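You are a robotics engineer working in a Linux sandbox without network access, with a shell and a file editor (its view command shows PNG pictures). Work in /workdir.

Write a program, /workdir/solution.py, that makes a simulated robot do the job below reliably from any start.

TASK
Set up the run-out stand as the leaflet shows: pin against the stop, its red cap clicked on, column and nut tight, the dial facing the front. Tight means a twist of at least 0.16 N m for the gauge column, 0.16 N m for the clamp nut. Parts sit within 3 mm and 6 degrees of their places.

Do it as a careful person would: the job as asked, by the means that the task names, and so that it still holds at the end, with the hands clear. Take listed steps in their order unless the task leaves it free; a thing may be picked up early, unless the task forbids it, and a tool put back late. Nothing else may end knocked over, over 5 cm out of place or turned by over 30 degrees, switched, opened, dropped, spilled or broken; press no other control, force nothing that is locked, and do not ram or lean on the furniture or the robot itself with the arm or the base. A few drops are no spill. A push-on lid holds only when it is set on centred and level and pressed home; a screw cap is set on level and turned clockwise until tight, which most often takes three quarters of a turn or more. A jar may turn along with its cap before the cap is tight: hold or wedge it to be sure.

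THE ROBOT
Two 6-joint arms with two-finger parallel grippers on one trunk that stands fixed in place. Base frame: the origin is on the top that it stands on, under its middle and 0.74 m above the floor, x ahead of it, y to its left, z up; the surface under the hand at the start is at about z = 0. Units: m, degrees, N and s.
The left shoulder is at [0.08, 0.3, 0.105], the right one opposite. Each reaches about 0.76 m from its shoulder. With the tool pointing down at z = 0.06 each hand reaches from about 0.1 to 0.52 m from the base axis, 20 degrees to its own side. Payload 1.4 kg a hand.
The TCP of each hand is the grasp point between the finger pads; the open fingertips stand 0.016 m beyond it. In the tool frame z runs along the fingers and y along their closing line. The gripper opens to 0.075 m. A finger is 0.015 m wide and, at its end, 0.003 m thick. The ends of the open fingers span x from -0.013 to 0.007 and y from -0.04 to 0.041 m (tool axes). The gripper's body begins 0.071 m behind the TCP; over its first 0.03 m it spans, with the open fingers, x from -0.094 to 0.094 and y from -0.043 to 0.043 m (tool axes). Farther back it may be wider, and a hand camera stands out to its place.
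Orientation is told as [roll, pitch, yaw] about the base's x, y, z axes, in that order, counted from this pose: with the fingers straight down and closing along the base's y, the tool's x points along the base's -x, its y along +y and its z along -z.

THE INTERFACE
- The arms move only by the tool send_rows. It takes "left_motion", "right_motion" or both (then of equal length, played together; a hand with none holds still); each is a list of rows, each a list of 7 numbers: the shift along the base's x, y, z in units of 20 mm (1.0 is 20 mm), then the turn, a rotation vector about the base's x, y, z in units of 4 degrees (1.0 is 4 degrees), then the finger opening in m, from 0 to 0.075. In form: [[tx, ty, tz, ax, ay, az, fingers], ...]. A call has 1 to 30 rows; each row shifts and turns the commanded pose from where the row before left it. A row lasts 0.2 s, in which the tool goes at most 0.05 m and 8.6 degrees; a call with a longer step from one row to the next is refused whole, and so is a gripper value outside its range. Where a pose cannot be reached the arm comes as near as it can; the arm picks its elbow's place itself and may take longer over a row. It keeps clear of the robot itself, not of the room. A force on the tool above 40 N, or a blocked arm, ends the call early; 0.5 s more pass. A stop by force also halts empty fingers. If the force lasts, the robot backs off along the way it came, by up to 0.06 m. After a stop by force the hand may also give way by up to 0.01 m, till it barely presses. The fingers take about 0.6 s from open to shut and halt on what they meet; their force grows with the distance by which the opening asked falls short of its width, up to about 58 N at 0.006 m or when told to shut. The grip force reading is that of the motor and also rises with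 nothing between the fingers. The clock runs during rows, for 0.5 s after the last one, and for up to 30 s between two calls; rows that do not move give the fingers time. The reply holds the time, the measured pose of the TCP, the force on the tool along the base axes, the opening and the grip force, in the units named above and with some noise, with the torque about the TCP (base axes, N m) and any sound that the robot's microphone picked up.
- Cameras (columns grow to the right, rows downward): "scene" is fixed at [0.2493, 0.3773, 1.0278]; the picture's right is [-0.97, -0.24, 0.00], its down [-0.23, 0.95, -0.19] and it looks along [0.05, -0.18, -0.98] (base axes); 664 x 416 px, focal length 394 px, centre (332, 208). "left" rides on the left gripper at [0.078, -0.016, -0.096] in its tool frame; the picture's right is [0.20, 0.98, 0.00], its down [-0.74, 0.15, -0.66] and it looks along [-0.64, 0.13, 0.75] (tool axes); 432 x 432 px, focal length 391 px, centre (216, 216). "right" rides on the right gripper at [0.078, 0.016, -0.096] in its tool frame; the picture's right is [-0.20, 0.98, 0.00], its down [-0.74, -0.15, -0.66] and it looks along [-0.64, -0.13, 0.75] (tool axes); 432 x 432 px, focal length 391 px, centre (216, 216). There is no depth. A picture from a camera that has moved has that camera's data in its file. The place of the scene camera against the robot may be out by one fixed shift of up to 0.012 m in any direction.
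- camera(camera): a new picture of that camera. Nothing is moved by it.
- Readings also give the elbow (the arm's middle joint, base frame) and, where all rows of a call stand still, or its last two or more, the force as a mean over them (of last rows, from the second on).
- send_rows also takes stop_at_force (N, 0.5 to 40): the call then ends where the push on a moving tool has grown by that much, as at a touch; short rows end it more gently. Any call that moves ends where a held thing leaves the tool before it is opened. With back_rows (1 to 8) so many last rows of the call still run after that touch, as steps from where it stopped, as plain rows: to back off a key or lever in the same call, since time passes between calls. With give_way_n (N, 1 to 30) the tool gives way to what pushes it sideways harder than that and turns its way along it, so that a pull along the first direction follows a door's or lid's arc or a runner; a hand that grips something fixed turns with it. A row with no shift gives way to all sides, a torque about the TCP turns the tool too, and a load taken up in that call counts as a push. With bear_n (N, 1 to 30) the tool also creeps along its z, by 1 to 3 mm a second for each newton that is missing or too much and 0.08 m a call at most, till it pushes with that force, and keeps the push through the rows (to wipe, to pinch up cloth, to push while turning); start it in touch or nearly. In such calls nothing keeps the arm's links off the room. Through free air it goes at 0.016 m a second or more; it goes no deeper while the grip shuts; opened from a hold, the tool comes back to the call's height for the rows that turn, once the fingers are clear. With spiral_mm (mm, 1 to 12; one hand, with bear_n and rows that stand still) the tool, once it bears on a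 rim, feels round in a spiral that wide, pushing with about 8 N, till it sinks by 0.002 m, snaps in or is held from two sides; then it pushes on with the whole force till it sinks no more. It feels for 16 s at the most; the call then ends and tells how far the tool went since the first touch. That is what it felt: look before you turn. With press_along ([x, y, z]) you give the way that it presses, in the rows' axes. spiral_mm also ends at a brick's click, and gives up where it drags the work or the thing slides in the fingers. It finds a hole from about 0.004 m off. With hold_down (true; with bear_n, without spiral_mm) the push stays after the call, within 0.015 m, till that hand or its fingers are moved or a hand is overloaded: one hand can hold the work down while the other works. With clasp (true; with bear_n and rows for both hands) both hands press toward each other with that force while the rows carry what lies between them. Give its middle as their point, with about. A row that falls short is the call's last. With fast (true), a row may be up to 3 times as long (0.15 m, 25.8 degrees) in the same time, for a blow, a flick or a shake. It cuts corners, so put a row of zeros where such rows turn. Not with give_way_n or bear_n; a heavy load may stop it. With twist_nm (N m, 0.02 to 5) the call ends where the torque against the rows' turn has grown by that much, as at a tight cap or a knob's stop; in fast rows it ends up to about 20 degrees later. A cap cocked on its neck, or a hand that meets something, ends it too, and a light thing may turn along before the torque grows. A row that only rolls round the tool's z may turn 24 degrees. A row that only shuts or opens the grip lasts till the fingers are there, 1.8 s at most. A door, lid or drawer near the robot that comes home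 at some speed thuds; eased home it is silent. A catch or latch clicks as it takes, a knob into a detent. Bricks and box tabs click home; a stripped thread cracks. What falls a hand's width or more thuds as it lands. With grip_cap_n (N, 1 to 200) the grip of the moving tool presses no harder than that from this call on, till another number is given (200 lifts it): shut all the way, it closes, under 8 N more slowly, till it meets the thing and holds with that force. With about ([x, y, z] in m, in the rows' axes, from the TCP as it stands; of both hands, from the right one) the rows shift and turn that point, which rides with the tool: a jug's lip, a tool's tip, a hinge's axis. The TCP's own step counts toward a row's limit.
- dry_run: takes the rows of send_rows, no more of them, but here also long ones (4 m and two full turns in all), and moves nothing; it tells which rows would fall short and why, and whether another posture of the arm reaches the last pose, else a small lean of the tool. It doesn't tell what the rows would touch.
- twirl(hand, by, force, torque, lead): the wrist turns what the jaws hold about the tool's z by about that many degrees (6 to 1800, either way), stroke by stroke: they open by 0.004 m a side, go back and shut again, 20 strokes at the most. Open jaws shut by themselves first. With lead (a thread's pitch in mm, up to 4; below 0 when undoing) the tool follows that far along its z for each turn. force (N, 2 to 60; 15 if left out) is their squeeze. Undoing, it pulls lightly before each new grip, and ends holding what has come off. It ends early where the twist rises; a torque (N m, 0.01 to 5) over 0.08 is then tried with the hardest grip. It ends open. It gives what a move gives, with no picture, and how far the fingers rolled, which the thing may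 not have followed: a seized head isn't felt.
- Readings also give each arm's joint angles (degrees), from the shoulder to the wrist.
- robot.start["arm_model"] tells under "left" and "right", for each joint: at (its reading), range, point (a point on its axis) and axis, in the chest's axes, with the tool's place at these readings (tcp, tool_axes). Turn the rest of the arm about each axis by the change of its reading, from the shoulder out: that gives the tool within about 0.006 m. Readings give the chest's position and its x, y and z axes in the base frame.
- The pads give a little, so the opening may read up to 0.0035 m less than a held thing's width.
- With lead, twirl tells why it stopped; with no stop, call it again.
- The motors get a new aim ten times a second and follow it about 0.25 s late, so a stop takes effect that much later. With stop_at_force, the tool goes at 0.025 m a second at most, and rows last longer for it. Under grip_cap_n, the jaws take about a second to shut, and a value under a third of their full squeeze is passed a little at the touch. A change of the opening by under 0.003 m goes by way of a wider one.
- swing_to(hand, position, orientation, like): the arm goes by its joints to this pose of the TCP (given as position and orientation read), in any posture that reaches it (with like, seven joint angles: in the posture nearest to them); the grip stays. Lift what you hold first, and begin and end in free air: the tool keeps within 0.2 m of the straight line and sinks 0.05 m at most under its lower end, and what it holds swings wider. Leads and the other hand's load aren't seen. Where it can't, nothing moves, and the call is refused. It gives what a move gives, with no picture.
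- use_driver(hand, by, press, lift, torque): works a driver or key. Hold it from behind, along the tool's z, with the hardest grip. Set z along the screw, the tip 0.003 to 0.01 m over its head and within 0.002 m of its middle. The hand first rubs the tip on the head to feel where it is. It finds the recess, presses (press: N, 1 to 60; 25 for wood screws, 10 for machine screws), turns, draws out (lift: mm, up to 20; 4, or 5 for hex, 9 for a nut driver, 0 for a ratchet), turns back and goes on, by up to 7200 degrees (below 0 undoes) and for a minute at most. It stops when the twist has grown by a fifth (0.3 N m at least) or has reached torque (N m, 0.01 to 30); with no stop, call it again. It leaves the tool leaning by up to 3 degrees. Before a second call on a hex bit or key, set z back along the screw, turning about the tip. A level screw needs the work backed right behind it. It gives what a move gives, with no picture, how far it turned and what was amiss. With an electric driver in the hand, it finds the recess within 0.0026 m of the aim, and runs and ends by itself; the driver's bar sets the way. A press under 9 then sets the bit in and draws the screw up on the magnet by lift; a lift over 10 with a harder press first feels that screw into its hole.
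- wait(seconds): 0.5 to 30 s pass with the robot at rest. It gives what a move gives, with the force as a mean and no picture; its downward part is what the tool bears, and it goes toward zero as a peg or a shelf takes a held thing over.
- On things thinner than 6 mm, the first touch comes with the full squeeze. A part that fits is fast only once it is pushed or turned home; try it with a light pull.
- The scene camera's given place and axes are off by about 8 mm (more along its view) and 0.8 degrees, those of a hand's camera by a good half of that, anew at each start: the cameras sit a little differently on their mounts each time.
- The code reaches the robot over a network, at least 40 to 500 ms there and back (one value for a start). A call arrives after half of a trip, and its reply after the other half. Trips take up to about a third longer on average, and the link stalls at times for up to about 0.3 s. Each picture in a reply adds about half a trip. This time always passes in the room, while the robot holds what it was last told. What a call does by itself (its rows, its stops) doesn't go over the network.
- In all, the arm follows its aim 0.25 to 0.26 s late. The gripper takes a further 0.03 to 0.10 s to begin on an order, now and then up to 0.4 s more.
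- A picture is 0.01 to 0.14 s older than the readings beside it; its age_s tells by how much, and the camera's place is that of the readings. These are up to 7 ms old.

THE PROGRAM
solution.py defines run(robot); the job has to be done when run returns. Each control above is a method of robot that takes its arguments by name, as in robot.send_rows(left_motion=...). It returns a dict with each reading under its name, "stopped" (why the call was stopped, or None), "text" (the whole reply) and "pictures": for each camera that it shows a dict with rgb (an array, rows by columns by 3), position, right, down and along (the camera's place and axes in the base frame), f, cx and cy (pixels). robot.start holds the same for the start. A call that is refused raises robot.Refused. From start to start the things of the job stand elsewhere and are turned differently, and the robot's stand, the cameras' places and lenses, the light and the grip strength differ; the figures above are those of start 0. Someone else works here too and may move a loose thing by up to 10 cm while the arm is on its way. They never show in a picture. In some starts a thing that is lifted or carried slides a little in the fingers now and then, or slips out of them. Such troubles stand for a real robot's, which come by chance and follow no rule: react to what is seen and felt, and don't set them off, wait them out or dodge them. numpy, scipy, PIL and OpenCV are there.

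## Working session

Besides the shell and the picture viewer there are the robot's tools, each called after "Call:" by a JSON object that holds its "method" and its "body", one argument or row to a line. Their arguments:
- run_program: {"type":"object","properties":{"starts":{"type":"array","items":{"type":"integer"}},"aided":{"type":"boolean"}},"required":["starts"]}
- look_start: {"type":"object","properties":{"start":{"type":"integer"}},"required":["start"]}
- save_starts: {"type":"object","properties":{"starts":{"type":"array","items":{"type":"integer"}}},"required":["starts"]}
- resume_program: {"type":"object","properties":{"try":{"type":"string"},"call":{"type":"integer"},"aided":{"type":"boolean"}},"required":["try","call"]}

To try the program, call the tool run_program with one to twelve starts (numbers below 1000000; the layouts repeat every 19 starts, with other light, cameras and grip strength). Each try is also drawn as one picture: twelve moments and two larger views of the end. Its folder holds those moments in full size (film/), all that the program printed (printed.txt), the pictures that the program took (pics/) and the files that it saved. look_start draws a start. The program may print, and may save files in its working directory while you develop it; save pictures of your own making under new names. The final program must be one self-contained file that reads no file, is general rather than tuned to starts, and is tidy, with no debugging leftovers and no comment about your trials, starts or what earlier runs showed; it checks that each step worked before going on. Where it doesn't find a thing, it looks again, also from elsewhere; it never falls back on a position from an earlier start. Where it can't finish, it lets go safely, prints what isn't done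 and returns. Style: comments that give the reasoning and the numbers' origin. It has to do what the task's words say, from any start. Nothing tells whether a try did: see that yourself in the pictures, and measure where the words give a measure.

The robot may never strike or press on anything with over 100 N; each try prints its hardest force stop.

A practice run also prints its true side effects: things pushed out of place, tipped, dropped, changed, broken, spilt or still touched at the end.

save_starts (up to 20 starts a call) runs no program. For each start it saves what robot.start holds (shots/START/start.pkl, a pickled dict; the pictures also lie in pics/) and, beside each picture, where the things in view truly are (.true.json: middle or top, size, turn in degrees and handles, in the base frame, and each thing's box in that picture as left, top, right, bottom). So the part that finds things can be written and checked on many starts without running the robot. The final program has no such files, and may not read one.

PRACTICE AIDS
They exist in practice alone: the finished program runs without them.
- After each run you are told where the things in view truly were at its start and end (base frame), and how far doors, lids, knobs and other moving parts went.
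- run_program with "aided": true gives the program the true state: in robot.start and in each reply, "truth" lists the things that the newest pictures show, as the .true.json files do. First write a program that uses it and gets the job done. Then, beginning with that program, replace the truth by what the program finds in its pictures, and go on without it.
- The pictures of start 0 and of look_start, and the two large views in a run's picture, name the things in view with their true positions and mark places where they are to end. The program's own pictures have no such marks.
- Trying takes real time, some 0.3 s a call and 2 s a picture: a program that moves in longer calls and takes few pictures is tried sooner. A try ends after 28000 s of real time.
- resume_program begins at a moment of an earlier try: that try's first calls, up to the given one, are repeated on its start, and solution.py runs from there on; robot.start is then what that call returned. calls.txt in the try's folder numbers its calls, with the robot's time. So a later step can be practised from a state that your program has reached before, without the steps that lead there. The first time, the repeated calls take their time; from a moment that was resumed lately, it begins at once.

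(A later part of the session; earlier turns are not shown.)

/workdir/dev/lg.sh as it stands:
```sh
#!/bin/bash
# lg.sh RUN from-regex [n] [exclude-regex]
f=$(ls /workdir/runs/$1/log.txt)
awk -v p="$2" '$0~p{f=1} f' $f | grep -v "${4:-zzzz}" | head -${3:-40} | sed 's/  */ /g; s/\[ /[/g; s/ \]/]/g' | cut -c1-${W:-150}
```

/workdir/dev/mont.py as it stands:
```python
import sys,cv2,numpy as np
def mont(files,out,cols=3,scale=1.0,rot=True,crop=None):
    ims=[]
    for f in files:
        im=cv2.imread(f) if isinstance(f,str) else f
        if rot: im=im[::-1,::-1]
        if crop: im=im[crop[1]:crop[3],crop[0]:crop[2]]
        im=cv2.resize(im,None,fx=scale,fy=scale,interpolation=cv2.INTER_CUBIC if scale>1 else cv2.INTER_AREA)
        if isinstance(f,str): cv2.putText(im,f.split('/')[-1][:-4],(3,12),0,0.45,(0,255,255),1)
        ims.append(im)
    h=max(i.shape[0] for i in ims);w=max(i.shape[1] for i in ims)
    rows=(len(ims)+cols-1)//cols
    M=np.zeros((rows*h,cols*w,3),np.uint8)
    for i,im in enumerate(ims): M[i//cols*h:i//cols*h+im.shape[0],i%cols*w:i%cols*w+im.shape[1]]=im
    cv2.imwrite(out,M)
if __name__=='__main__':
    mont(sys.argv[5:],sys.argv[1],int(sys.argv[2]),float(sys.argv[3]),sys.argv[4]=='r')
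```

```bash
cd /workdir && for s in 1 4 5 11 12 13 14 15 16; do W=130 dev/lg.sh 024_start$s 'STEP 3' 12 | grep "pick\|hold score" | head -3 | cut -c1-130 | awk -v s=$s '{print s": "$0}' | grep -v "^zz"; done | sed 's/hold score//' | cut -c1-125
```

```text
1: [961] pick test pin [5.4 0. 78.5] [180. -65. 180.] [-26. 32. 85. 56. -62. 90.]
1: [975]  0.74 len 72 [0.04 0.31 -0.7 0.24 -0.52 0.7] tilt 1.6 z 129.2 [(1, 128)] 76
1: [999]  0.81 len 71 [0.66 0.09 -2.01 0.14 -0.15 0.35] SLID tilt 88.5 z 78.4 [(89, 79)] 77
4: [847] pick test pin [-5.8 0. 77.6] [180. 75. 180.] [15. -10. 138. -22. 36. 11.]
4: [862]  0.91 len 67 [-1.45 0.16 -1.66 -0.13 1.07 0.25] SLID tilt 1.4 z 132.0 [(0, 131)] 80
4: [876]  0.76 len 66 [0.53 0.08 0.22 0.06 0.86 -0.36] tilt 89.6 z 79.0 [(88, 79)] 81
5: [1129] pick test pin [5.4 0. 78.5] [180. -65. 180.] [-36. 38. 77. 63. -64. 94.]
5: [1143]  0.76 len 79 [0.71 0.23 -2.2 0.23 -1.58 0.65] SLID tilt 2.6 z 129.9 [(2, 129)] 82
5: [1169]  0.78 len 78 [0.47 -0. 0.13 -0.16 1.25 -0.35] tilt 88.0 z 78.0 [(89, 78)] 83
11: [862] pick test pin [-5.8 0. 77.6] [180. 75. 180.] [25. -10. 138. -20. 39. 12.]
11: [871]  0.82 len 65 [0.25 0.39 -0.49 -0.07 -0.19 -0.28] tilt 0.9 z 134.6 [(1, 132)] 76
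11: [886]  0.89 len 62 [1.68 0.05 -2.7 0.08 2.08 -0.38] SLID tilt 91.7 z 82.7 [(90, 82)] 77
12: [1020] pick test pin [5.4 0. 68.5] [180. -65. 180.] [-41. 38. 76. 62. -64. 90.]
12: [1036]  0.71 len 87 [0.12 0.21 -0.54 0.15 -0.73 0.48] tilt 2.4 z 128.3 [(2, 128)] 83
12: [1058]  0.71 len 88 [0.46 0.25 -0.53 -0.04 0.01 0.11] tilt 88.3 z 83.0 [(89, 82)] 84
13: [944] pick test pin [-5.8 0. 77.6] [180. 75. 180.] [26. -9. 134. -4. 57. 27.]
13: [957]  0.82 len 62 [0.6 0.02 0.37 0.06 0.52 -0.25] tilt 2.5 z 131.1 [(2, 132)] 72
13: [974]  0.81 len 63 [0.4 0.05 -0.01 0.02 0.06 -0.13] tilt 88.6 z 78.7 [(89, 77)] 73
14: [900] pick test pin [-5.8 0. 77.6] [180. 75. 180.] [80. -35. 152. -11. 31. 10.]
14: [913]  0.85 len 63 [-1.13 -0.38 -3.39 0.13 0.49 -0.02] SLID tilt 1.0 z 134.1 [(1, 133)] 79
14: [934]  0.81 len 63 [2.59 -0.08 0.61 -0.16 3.34 0.66] SLID tilt 92.5 z 79.9 [(89, 82)] 80
15: [1021] pick test pin [-5.8 0. 77.6] [180. 75. 180.] [75. -40. 153. -8. 23. 7.]
15: [1035]  0.90 len 61 [0.18 -0.31 -0.53 0.06 0.29 0.05] tilt 1.5 z 134.1 [(1, 133)] 90
15: [1056]  0.77 len 60 [2.61 -0.47 1.26 0.03 2.56 0.35] tilt 91.7 z 75.8 [(89, 79)] 91
16: [800] pick test pin [5.4 0. 78.5] [180. -65. 180.] [28. 26. 95. 57. 64. -95.]
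16: [812]  0.40 len 86 [1.15 0.25 -0.49 0.13 -0.02 0.44] tilt 1.4 z 130.9 [(0, 108)] 79
16: [827]  0.51 len 87 [-0.74 0.03 -0.82 0.23 -0.01 0.53] tilt 89.8 z 80.6 [(89, 80)] 80
```

```bash
cd /workdir && python dev/mont.py tmp/m.png 4 0.55 8 runs/024_start16/d0{78,79,80,86}_*.jpg runs/024_start14/d0{79,80}_*.jpg runs/024_start12/d08{3,4}_*.jpg
```

```text
(no output)
```

View /workdir/tmp/m.png

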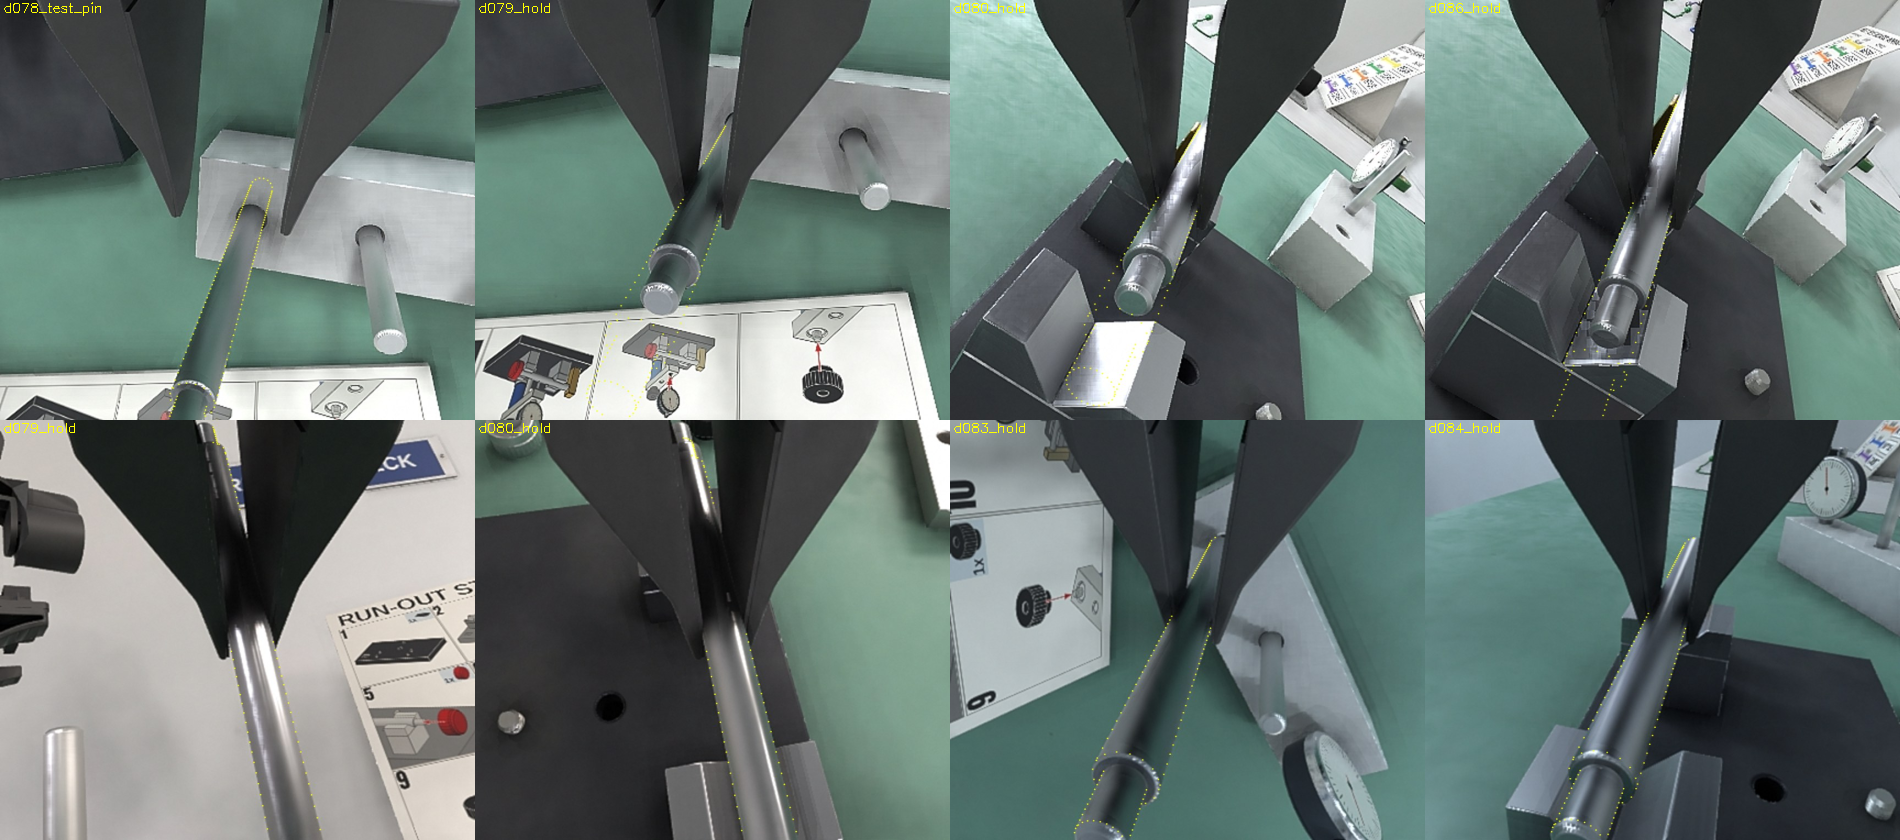

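```bash
cd /workdir; wc -l src/*.py; cat src/h_fitter.py
```

```text
   267 src/a_geometry.py
   213 src/b_parts.py
   172 src/c_arm.py
   205 src/d_view.py
   400 src/e_hand.py
   209 src/f_bench.py
   361 src/g_finder.py
   533 src/h_fitter.py
   127 src/i_job.py
  2487 total


# ---------------------------------------------------------------- picking up and fitting

BACK = at(0, 0, -45)        # from here the camera sees a part just beyond the fingertips
PLAY = 0.02                 # how much wider than a part the fingers come to it
HOVER = 0.014               # the gap at which a part is first held over its place


def leeway(kind, seat):
    """The covariance of where a fitted part may be."""
    swing = carried(at(0, -STUD) @ seat)[:, 5] * 3 * DEG * (kind in SWINGING)
    return in_axes(doubt(1 + 2.5 * kind.way, 2), seat[:3, :3]) + np.outer(swing, swing)


class Planner:
    """Finds grips that serve at both ends of a carry, and rests for a change of grip where there are none."""
    REGRIP = 5.0        # the cost of one more carry

    def __init__(self, bench, thing, grips):
        self.bench, self.thing, self.kind, self.grips = bench, thing, thing.kind, grips
        self.poses, self.widths, self.liking = map(np.array, zip(*grips))
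        self.space = functools.cache(lambda gap: bench.space(min(gap, OPEN), False, [thing]))

    def access(self, place, play, through=True):
        """For each grip and each turn of the part, what it costs to have the hand on it at a place.

        With through, the way in and out counts too, and whether the camera sees the part from there.
        """
        poses = place.pose @ self.kind.turns @ self.poses[:, None]
        costs, out = np.full(poses.shape[:2], np.inf), (place.depth + HOVER) * place.way
        level = 0.75 if self.kind is ARM else 0.6       # how far the closing line may be from level, as a sine
        for width in set(self.widths):
            space = self.space(width + play)
            ok = (self.widths == width)[:, None] & (poses[..., 2, 2] < 0.1) & (abs(poses[..., 2, 1]) < level)
            costs[ok] = space.cost(poses[ok][:, None])
            ok &= costs < np.inf
            if through and ok.any():
                T, survey = poses[ok], self.bench.survey
                costs[ok] += space.cost(np.stack([shifted(T, out / 2), shifted(T, out), T @ at(0, 0, -22), T @ BACK], 1))
                costs[ok] += 1.5 * space.obstacles.hides(T[:, :3, 3], (T @ BACK @ survey.mount)[:, :3, 3])
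                costs[ok] += 0.3 * abs(survey.motor_joints(T)[:, 4:]).sum(1)
        return costs

    def seating(self, goal):
        """The same for the part's final place; what is screwed on needs room for a long clockwise stroke."""
        costs = self.access(goal, PLAY / 2)
        if self.kind in SCREWED:
            free = self.access(goal, PLAY, False) < 2
            run = np.cumprod([np.roll(free, steps, 1) for steps in range(12)], 0).sum(0)
            costs += np.where(run > 3, 0.7 * (12 - run), np.inf)
        return costs

    def releases(self, rest):
        """The poses in which a part may be let go to come to a rest: just so, a little higher, or leaning."""
        if rest.depth or rest.ends is not None:
            return [rest]
        pose = rest.pose
        places = [rest, rest._replace(pose=shifted(pose, 0.004 * Z), cost=rest.cost + 4, ends=pose)]
        points, middle = apply(pose, np.concatenate(self.kind.shape.corners)), apply(pose, self.kind.balance)
        base = points[points[:, 2] < 0.0015]
        for side in np.r_[pose[:3, :3].T, -pose[:3, :3].T] if len(base) else ():
            edge = base[(base @ side).argmax()]
            reach = (edge - middle) @ side
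            # It stays 12 degrees short of tipping over that edge, and its middle falls 2 cm at the most.
            lean = min(np.arctan2(reach, middle[2]) / DEG - 12, np.arctan2(0.02, reach) / DEG, 45)
            if abs(side[2]) < 0.1 and lean > 8:
                R = about(unit(np.cross(Z, side)), lean)
                leaning = frame(R, edge - R @ edge) @ pose
                lift = -apply(leaning, np.concatenate(self.kind.shape.corners))[:, 2].min()
                places.append(Place(shifted(leaning, lift * Z), cost=rest.cost + 4, ends=pose))
        return places

    def rests(self, setting, loosely):
        """The rests from which the part can get to its place, each at the cost of that.

        With them come the costs of each grip for the next leg. Loosely counts on more than the exact rests.
        """
        rests = self.bench.rests(self.thing)
        holds = np.array([self.access(rest, PLAY).min(1) for rest in rests]).reshape(len(rests), len(self.grips))
        takes, puts = holds + 0.5 * self.liking + self.REGRIP, holds + np.array([rest.cost for rest in rests])[:, None]
        onward, eased = (takes + setting).min(1), set()
        for _ in range(5):      # rests from which the place is reached in one leg, in two, and so on
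            for i in [i for i in np.argsort(onward + 50 * np.isin(range(len(rests)), list(eased))) if onward[i] < np.inf][:14 * loosely]:
                if i not in eased:
                    puts[i] = np.min([self.access(place, PLAY / 2).min(1) + place.cost for place in self.releases(rests[i])], 0)
                    eased.add(i)
            leg = (puts + onward[:, None]).min(0, initial=np.inf)
            onward = np.minimum(onward, (takes + leg).min(1))
        return [rest._replace(cost=rest.cost + cost) for rest, cost in zip(rests, onward) if cost < np.inf], leg

    def setting(self, goal):
        return self.seating(goal).min(1) + self.liking

    def first_leg(self, start, goal):
        """The rests to choose from if the part cannot go straight to its place, and the picks that get it there.

        A pick is a grip, a turn of the part as it lies, and the fingers' play; the best comes first.
        """
        plays, setting = (PLAY, 0.35 * PLAY), self.setting(goal)
        taking = np.array([self.access(start, play) + 3 * (play < PLAY) for play in plays])
        least, rests, leg = taking.min((0, 2)), [], setting
        for loosely, fair in (False, self.REGRIP + 3), (True, 6 * self.REGRIP):
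            if (least + leg).min() > fair and least.min() < np.inf:
                places, costs = self.rests(setting, loosely)
                if (least + costs + 0.5 * self.liking).min() < (least + leg).min():
                    rests, leg = places, costs + 0.5 * self.liking
        log(' plan', self.kind.name, 'direct %.1f' % (least + setting).min(), *(['via %.1f' % (least + leg).min(), len(rests)] if rests else []))  #dbg
        if (least + leg).min() == np.inf:       # from somewhere else it may go better
            rests, leg = None, self.liking
        total = taking + leg[:, None]
        order = zip(*np.unravel_index(np.argsort(total, None)[:40], total.shape))
        return rests, [(self.grips[g], self.kind.turns[i], plays[p]) for p, g, i in order if total[p, g, i] < np.inf]

    def shoves(self):
        """The tool's first and last pose in pushes through the part's middle, by how many grips they open up."""
        bench, shape, pose = self.bench, self.kind.shape, self.bench.pose(self.thing)
        points, middle, back = shape_balls(shape, pose)[:, :3], apply(pose, self.kind.balance), np.arange(0.1, 0, -0.002)
        floor, around, beside, options = max(0, points[:, 2].min()), bench.space(0), self.space(0), []
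        points[:, 2] = np.maximum(points[:, 2], floor + 0.012)      # so that what it lies on counts as no obstacle
        along = bearing(max(pose[:3, :3].T, key=lambda axis: np.ptp(points[:, :2] @ axis[:2])))
        for heading, length in itertools.product(range(0, 360, 30), (0.025, 0.05, 0.08)):
            way = about(Z, along + heading)[:, 0]
            room = [beside.obstacles.distance(points + s * way).min() for s in np.linspace(0, length, 6)]
            if min(room) < min(room[0], 0.003) - 0.001:
                continue
            grips = np.exp(-self.access(Place(shifted(pose, length * way)), PLAY).min(1) / 3).sum()
            touch = back[(shape.distance(apply(inv(pose), middle - back[:, None] * way)) < 0.001).argmax()]
            for roll, lean in itertools.product(range(-90, 91, 30), (0, 25)):
                R = about(Z, bearing(middle - bench.hand.arm.foot)) @ about(Y, -lean) @ about(Z, roll) @ DOWN
                first = frame(R, [*(middle - (touch + 0.014) * way)[:2], floor + 0.006]) @ at(0, 0, -FINGER[0, 0])
                last = shifted(first, (0.011 + length) * way)
                cost = around.cost(np.array([[first @ BACK, first @ at(0, 0, -20), first]]), 0.004)[0]
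                cost += beside.cost(np.array([[between(first, last, 0.5), last, last @ BACK]]), 0.004)[0]
                # A push at a slant to a side turns the part as well.
                options.append((cost + 20 * length - 2 * np.log(grips + 0.001) + bool(heading % 90), first, last))
        return [option[1:] for option in sorted(options, key=lambda option: option[0])[:60] if option[0] < np.inf]


class Fitter:
    """Takes a part from where it is to its place."""
    PITCH = 0.00125         # of the M8 threads
    TWIST = 0.3             # nearly twice what is asked, as the torque is only reckoned from the motors
    STROKE = 204            # degrees that the 30 rows of one call turn

    def __init__(self, bench):
        self.bench, self.hand, self.survey = bench, bench.hand, bench.survey
        self.looked_for = None      # the part that a search has just found; a fainter match will do for it
        self.first_hold = None      # how the part lay in the fingers as they closed, or after it last slid
        self.exit = None            # the straight way out of the tight place that the hand is in

    def withdraw(self):
        exit, self.exit = self.exit, None
        if exit is not None:
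            self.hand.line(exit, 0.006)
        self.hand.resume()

    def grasp(self, thing, picks, out):
        """Close the fingers on a part, by the first of the picks that the arm can get to."""
        bench, hand = self.bench, self.hand
        bench.watch()
        for grip, turn, play in picks:
            T, gap = bench.pose(thing) @ turn @ grip.pose, min(OPEN, grip.width + play)
            space, hand.opening = bench.space(max(gap, hand.gap)), gap
            if space.go(T @ BACK, then=[shifted(T, out), T]):
                break
        else:
            raise Cornered(thing)
        log(' pick', thing.kind.name, show(grip.pose), (hand.q / DEG).round())  #dbg
        just_found, self.looked_for = thing is self.looked_for, None
        least = bench.GOOD - 0.05 if just_found else bench.SURE
        for _ in range(3):
            view = hand.look()
            if bench.sunk(thing) and any(bench.sight(view, holder) for holder in bench.loose(HOLDER)):
                least = bench.FAINT     # upright steel mirrors the mat, but the holder tells where it is
            view = bench.unexplained(view, thing)
            match = bench.sight(view, thing, least) or bench.sight(view, thing, bench.SURE, 7)
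            if not match and not (just_found and bench.hidden(view, thing)):
                raise Missing(thing)
            pose = (self.survey.camera(view.q) @ match.pose if match else bench.pose(thing)) @ turn
            T = pose @ grip.pose
            if np.linalg.norm((T @ BACK)[:3, 3] - hand.tool[:3, 3]) < 0.008:
                break
            hand.line(T @ BACK)
        bench.watch(view)
        self.exit = T @ BACK
        hand.line(shifted(T @ at(0, 0, -5), 0.005 * Z))
        hand.settle(shifted(T, 0.004 * Z), within=0.0008)       # leaning fingertips would wedge on the mat
        hand.line(T, 0.002)
        hold = inv(hand.tool) @ pose
        self.close(thing, grip.width)
        log('  gripped', hand.gap, hand.reply[hand.side + '_grip_force'], six(offset(inv(grip.pose), hold)))  #dbg
        # The pads centre the part and square it up, but leave it as it was in their own plane.
        slid = offset(np.eye(4), hold @ grip.pose) * [1, 0, 1, 0, 1, 0]
        bench.held = thing
        bench.hold = self.first_hold = nudge(np.eye(4), slid) @ inv(grip.pose)
        self.exit = shifted(T, out)

    def close(self, thing, width):
        """Shut the fingers, and make sure by their opening that the part is between them."""
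        hand, gap = self.hand, self.hand.opening
        hand.grip(0)
        if not -0.005 < hand.gap - width < 0.002:
            log('  closed on', hand.gap)  #dbg
            hand.grip(gap)
            raise Missing(thing)
        hand.width = width

    def open(self, play=PLAY / 2):
        """Take the push off and let go; the map then has the part where the fingers had it."""
        bench, hand = self.bench, self.hand
        tool, width, hand.width = hand.tool, hand.width, None
        hand.line(tool)
        hand.grip(width + play)
        bench.enter(bench.held, tool @ bench.hold, doubt(1.5, 1.5))
        bench.held, self.exit = None, tool @ BACK

    def check_hold(self, view):
        """See how the part lies in the fingers now; it may have slid between the pads, most likely downward."""
        bench, hold, best, least = self.bench, self.first_hold, None, self.bench.FAINT
        kind, screens, expected = bench.held.kind, bench.screens(view, [bench.held]), inv(self.survey.mount) @ hold
        down = carried(hold) @ np.r_[self.hand.tool[2, :3] * [MM, 0, MM], 0, 0, 0]
        roll = carried(at(0, 0, -DIAL_HUB))[:, 4] * DEG * (kind is DIAL)        # held by its rim, it turns like a wheel
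        for slid, (mm, degrees, sunk) in enumerate([(1.2, 1, 1), (2.5, 7, 7)]):
            spread = carried(hold) @ doubt([mm, 0.4, mm], [0.7, degrees, 0.7]) @ carried(hold).T
            spread += np.outer(down, down) * sunk ** 2 + np.outer(roll, roll) * degrees ** 2
            match = view.match(kind.shape, expected, spread, screens)
            if match and match.score > least:
                best, least = match, match.score + 0.06     # a slide has to fit clearly better than none
                bench.hold = self.survey.mount @ match.pose
                self.first_hold = bench.hold if slid else hold
        if best: log('  hold', 'score %.2f len %d' % (best.score, best.length), six(offset(np.eye(4), bench.hold @ inv(hold))), 'SLID' * (hold is not self.first_hold), 'tilt %.1f z %.1f' % (angle((self.survey.camera(view.q) @ best.pose)[:3, 2], Z), apply(self.survey.camera(view.q) @ best.pose, kind.middle)[2] / MM), [(t[2], round(t[0][2] / MM)) for t in true(kind) or []], snap('hold', view, [(kind.shape, best.pose)]))  #dbg
        if not best:
            log('  hold NOT SEEN', snap('hold', view, [(kind.shape, expected)]))  #dbg
            self.hand.grip(0)       # a new reading of the opening tells whether it is gone

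    def plate_here(self, view):
        """The plate's pose as this very picture has it, so that what is left of the arm's errors cancels."""
        bench = self.bench
        stand, screens = bench.stand(), bench.screens(view, [bench.plate] + bench.fitted())
< truncated lines 252-298 >
...iss = apply(hand.tool, tip) - apply(home, tip); log('     slide', tag, 'short %.1f' % (short() / MM), ((miss - way * short()) / MM).round(1), six(difference(hand.tool, home))[3:].round(1), hand.force)  #dbg
        level, push, hand.snapped = short(), 5, False
        while level > -0.002 and short() - level < 0.002:       # that much trailing is a push of 7 N at the most
            before, level = level, level - (0.005 if 0.007 < level < depth - 0.005 else 0.002)
            hand.line(shifted(home, level * way), 0.0025, shifted(home, before * way))
            note('level %.1f' % (level / MM))  #dbg
        while push <= force and short() > enough and not hand.snapped and np.linalg.norm(hand.force) < 30:
            before = short()
            hand.press(shifted(home, before * way), tip, -push * way)
            note('push %d' % push)  #dbg
            push += 5 * (before - short() < 0.001)
        return short()

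    def set_down(self, rests):
        """Lay the held part on the handiest of some rests or, failing that, on the table in any way that it can."""
        bench, hand, thing = self.bench, self.hand, self.bench.held
        place, turn = self.bring([*rests, *bench.makeshift_rests()])
        log('  set down', show(place.pose), place.ends is not None, 'cost %.0f' % place.cost)  #dbg
        if place.depth:
            self.insert(inv(bench.pose(bench.plate)) @ place.pose)
        else:
            home = place.pose @ turn @ inv(bench.hold)
            self.check_hold(hand.look())
            # A part that has slid a little goes down as the hand is; it rights itself.
            lowest = [apply(pose, np.concatenate(thing.kind.shape.corners))[:, 2].min() for pose in (place.pose, home @ bench.hold)]
            home = shifted(home, (lowest[0] - lowest[1]) * Z)
            self.exit = shifted(home, HOVER * Z)
            hand.settle(shifted(home, 0.004 * Z), within=0.001)
            self.slide(home, Z)
        self.open()
        lying = (place.pose if place.ends is None else place.ends) @ turn
        shift = apply(bench.pose(thing), thing.kind.middle) - apply(place.pose @ turn, thing.kind.middle)
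        bench.enter(thing, shifted(lying, shift * [1, 1, 0]), doubt(2, 1.5) if place.ends is None else doubt(4, 4))
        self.withdraw()

    def shove(self, thing):
        """With the shut fingertips, push a part that the fingers cannot get round out into the open."""
        bench, hand = self.bench, self.hand
        for first, last in Planner(bench, thing, thing.kind.grips).shoves():
            space, hand.opening = bench.space(), 0
            if space.go(first @ BACK, then=[last, first]):
                log('  shove', show(first), (last - first)[:3, 3] / MM)  #dbg
                bench.enter(thing, shifted(bench.pose(thing), 0.7 * (last - first)[:3, 3]), doubt(10, 10))
                self.exit = first @ BACK
                hand.line(first, 0.004, stop_at_force=15)
                with contextlib.suppress(Setback):      # as far as it will go
                    hand.line(last, 0.003, stop_at_force=20)
                self.exit = shifted(hand.tool @ BACK, 0.008 * unit(first[:3, 3] - last[:3, 3]))
                raise Missing(thing)
        raise Setback('the arm cannot get at the ' + thing.kind.name)

    def line_up(self, seat, gap):
        """Hold the part at a gap before its place, by sight; gives the tool's pose at home and the way out."""
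        bench, hand, kind = self.bench, self.hand, self.bench.held.kind
        for _ in range(5):
            view = hand.look()
            self.check_hold(view)
            plate = self.plate_here(view)
            home, way = plate @ seat @ inv(bench.hold), plate[:3, :3] @ kind.way
            near = shifted(home, gap * way)
            miss = difference(hand.tool @ bench.hold, near @ bench.hold)
            log('  miss', six(miss))  #dbg
            if np.linalg.norm(miss[3:]) > 12 * DEG or not bench.space(loaded=False).cost(np.array([[near]]))[0] < np.inf:
                raise Setback('the %s has turned in the fingers' % kind.name)
            hand.settle(near, bench.hold[:3, 3])
            if np.linalg.norm(miss[:3]) < 0.0015:
                break
        return home, way

    def insert(self, seat):
        """Put the held part into its place, or onto the start of its thread; gives the tool's pose at home."""
        bench, hand, kind = self.bench, self.hand, self.bench.held.kind
        # A thread begins up to 7 mm before the seat. The cap snaps at about 15 N; till then the arm bends.
        force, enough = (30, -0.012) if kind is CAP else (15, kind.depth + 0.001 if kind in SCREWED else 0.0015)
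        for attempt in range(4):
            home, way = self.line_up(seat, kind.depth + 0.004)
            self.exit, pose = shifted(home, (kind.depth + 0.008) * way), home @ bench.hold
            short = self.slide(home, way, kind.depth, force, enough)
            if short > enough and not hand.snapped:     # it may be home all the same, if it has slid in the fingers
                self.check_hold(hand.look())
                short = (hand.tool @ bench.hold - pose)[:3, 3] @ way
            if short > max(enough, 0.004) and attempt % 2:      # sight has failed twice: feel for the hole
                hand.line(hand.tool)
                hand.send([hand.aim] * 3, bear_n=10, spiral_mm=3, press_along=(-way).tolist())
                home = shifted(hand.tool, -((hand.tool @ bench.hold - pose)[:3, 3] @ way) * way)
                short = self.slide(home, way, kind.depth, force, enough)
            log('  insert', kind.name, attempt, 'short %.1f' % (short / MM), hand.snapped)  #dbg
            if hand.snapped or short < enough + 0.0005:
                return pose @ inv(bench.hold)
            hand.line(hand.tool)
            self.withdraw()
        raise Setback('the %s does not go into its place' % kind.name)

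    def screw(self, axis):
        """Turn the held part clockwise about the z of its seat, stroke by stroke, until it is tight."""
        bench, hand, thing, hold, width = self.bench, self.hand, self.bench.held, self.bench.hold, self.hand.width

        def tool(degrees, level):
            return axis @ frame(about(Z, degrees), level * Z) @ inv(hold)

        def arc(start, end, level, lead=0.0):
            turns = np.linspace(start, end, 2 + int(abs(end - start) / 7))[1:]
            return self.survey.motor_joints(np.array([tool(a, level + lead * (a - start) / 360) for a in turns]))

        level, steps = apply(inv(axis), apply(hand.tool, hold[:3, 3]))[2], np.arange(6, self.STROKE + 1, 6)
        space = bench.space(width + PLAY, False, [thing])
        forth, back = (np.cumprod(space.cost(np.array([[tool(sense * a, level), tool(sense * a, 0)] for a in steps])) < 2.5).sum() * 6
                       for sense in (-1, 1))
        while forth > 0 and hand.objection(arc(0, -forth, level)):
            forth -= 12
        back = min(back, self.STROKE - forth)
        while back > 0 and hand.objection(arc(0, back, level)):
            back -= 12
        log('  strokes', forth, back, 'level %.1f' % (level / MM))  #dbg
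        start, total, press, tight = 0, 0, 0.003, False
        while not tight and total < 10 * 360 and forth + back > 40:     # neither thread has more than six turns
            try:
                stopped = hand.follow(arc(start, -forth, level - press, self.PITCH), twist_nm=self.TWIST) or ''
                now = inv(axis) @ hand.tool @ hold
                turned = (start - bearing(now[:3, 0]) + 30) % 360 - 30
                log('   stroke', stopped[:60], 'turned %.0f' % turned, show(now), hand.force, hand.moment)  #dbg
            finally:        # what is on its thread cannot be drawn out
                self.open(0.014)
            hand.resume()
            # A stop that comes again at once with a new grip is the seat, not a snag.
            tight, total = 'torque' in stopped and turned < 25 and total > 0, total + max(turned, 30)
            level, press = max(0, level - self.PITCH * turned / 360), 0.0015
            hand.must(arc(start - turned, 0 if tight else back, level))
            self.exit, start = hand.tool @ BACK, back
            if not tight:
                hand.settle(tool(start, level), hold[:3, 3], 0.001, 2)
                self.close(thing, width)
                bench.held = thing
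        if not tight:
            self.open()
            raise Setback('the %s does not get tight' % thing.kind.name)

    def measure(self, view, thing, seat):
        """The match of a part that should be at a seat, with its pose on the plate, and how far off that looks."""
        kind = thing.kind
        plate = inv(self.survey.camera(view.q)) @ self.plate_here(view)
        match = view.match(kind.shape, plate @ seat, leeway(kind, seat), self.bench.screens(view, [thing]))
        if match: log('  seat', kind.name, 'score %.2f len %d' % (match.score, match.length), 'off %.1f' % (view.apart(kind.shape, plate @ seat, match.pose) / MM), six(offset(plate @ seat, match.pose)), snap('seat', view, [(kind.shape, match.pose)]))  #dbg
        if match and match.score > self.bench.GOOD:
            return match._replace(pose=inv(plate) @ match.pose), view.apart(kind.shape, plate @ seat, match.pose)
        return None, np.inf

    def locate(self, thing, seat):
        """A part's pose on the plate from pictures of either side, or None if they do not show it.

        For a part without play it is enough that one picture shows it at its seat.
        """
        bench, kind = self.bench, thing.kind
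        weight, pulls, firm = np.linalg.inv(leeway(kind, seat)), [], kind not in SWINGING
        for heading in [None] * firm + [-45, 45]:
            middle = apply(bench.pose(bench.plate) @ seat, kind.middle)
            view = self.hand.look() if heading is None else bench.inspect(middle, heading, 55, 0.19 + kind.radius)
            match, off = self.measure(view, thing, seat) if view else (None, np.inf)
            if firm and off < 0.002:
                return seat
            if match:
                soften = np.linalg.inv(np.eye(6) + match.H @ doubt(0.5, 0.4))      # the plate is only seen so well
                weight = weight + soften @ match.H
                pulls.append(soften @ (match.b + match.H @ offset(seat, match.pose)))
        if pulls: log('  located', kind.name, len(pulls), six(np.linalg.solve(weight, sum(pulls))), judge_one(bench, kind))  #dbg
        return nudge(seat, np.linalg.solve(weight, sum(pulls))) if pulls else None

    def confirm(self, thing, seat):
        """See that a part sits at its seat, with a margin to the 3 mm and 6 degrees that are allowed."""
        bench, kind, seen = self.bench, thing.kind, self.locate(thing, seat)
        if seen is None:
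            thing.seat = None
            raise Missing(thing)
        shift, swing = np.linalg.norm((seen - seat)[:3] @ [*kind.middle, 1]), np.linalg.norm(offset(seat, seen)[3:])
        if kind is ARM and shift < 0.006:       # its play is centred later, with the dial
            thing.seat = seen
        elif shift < 0.002 and swing < 4 * DEG:
            thing.seat = seat
        else:
            bench.enter(thing, bench.pose(bench.plate) @ seen, doubt(1, 1.5))
            raise Setback('the %s does not sit right' % kind.name)

    def centre(self, move):
        """Move the dial, and the gauge arm with it, by what they are off their seats, and let go."""
        bench, arm = self.bench, self.bench.gauge_arm()
        self.hand.settle(move @ self.hand.tool, bench.hold[:3, 3])
        arm.seat = at(0, STUD, 0, about(Z, -np.arcsin(bench.swing() / MM / (STUD - PIN_LINE)) / DEG)) @ at(0, -STUD) @ arm.seat
        self.open()

    def goal(self, kind, seat):
        plate = self.bench.pose(self.bench.plate)
        return Place(plate @ seat, plate[:3, :3] @ kind.way, kind.depth)

    def put_away(self, seat):
        """Lay the held part down where it can be taken anew."""
        thing = self.bench.held
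        planner = Planner(self.bench, thing, thing.kind.grips)
        self.set_down(planner.rests(planner.setting(self.goal(thing.kind, seat)), False)[0])

    def take(self, thing, goal):
        """Get a part into the hand, with a grip that serves at its place; False if it was finished where it sat."""
        bench, hand, kind = self.bench, self.hand, thing.kind
        for _ in range(6):
            start, away = Place(bench.pose(thing), Z, bench.sunk(thing)), difference(goal.pose, bench.pose(thing))[:3]
            along = away @ goal.way
            partly_in = np.linalg.norm(away - along * goal.way) < 0.012 and -0.006 < along < goal.depth + 0.004
            if partly_in:
                start = Place(start.pose, goal.way, goal.depth - along)
            rests, picks = Planner(bench, thing, kind.grips).first_leg(start, goal)
            self.grasp(thing, picks, (start.depth + HOVER) * start.way)
            gripped = hand.tool
            if partly_in and kind in SCREWED and self.slide(shifted(gripped, 0.008 * Z), -Z) > 0.003:       # a light pull
                hand.line(gripped)
                self.screw(frame(about(Z, bearing(bench.pose(thing)[:3, 0])), [*bench.pose(thing)[:2, 3], goal.pose[2, 3]]))
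                return False
            if partly_in and kind is DIAL and along < 0.003 and alike(kind, start.pose, goal.pose, 0.022):
                self.centre(goal.pose @ inv(start.pose))
                return False
            self.withdraw()
            self.check_hold(hand.look())
            if rests == []:
                return True
            self.set_down(bench.rests(thing) if rests is None else rests)
        raise Setback('no grip serves for the ' + kind.name)

    def fit(self, thing, seat):
        """Get a part to its seat, from wherever it lies or from the hand."""
        bench, hand, kind = self.bench, self.hand, thing.kind
        if kind is DIAL and not bench.held:     # the nut has dragged the gauge arm round
            arm = bench.gauge_arm()
            seen = self.locate(arm, arm.seat)
            arm.seat = arm.seat if seen is None else seen
        if bench.held or self.take(thing, self.goal(kind, seat)):
            # The pin comes down clear of the stop, the dial where the gauge arm's hole is; then they are moved across.
            aside = bench.swing() if kind is DIAL else 0.003 * (kind is PIN)
            seat = seat @ self.bring([self.goal(kind, shifted(seat, aside * X))], True)[1]
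            home, along = self.insert(shifted(seat, aside * X)), bench.pose(bench.plate)[:3, 0]
            if kind in SCREWED:
                self.screw(home @ bench.hold)
            elif kind is DIAL:
                self.centre(frame(p=-aside * along))
            else:
                if kind is PIN:
                    self.slide(shifted(hand.tool, -aside * along), along, 0, 5, -0.006)
                self.open()
        self.withdraw()
        self.confirm(thing, seat)
```

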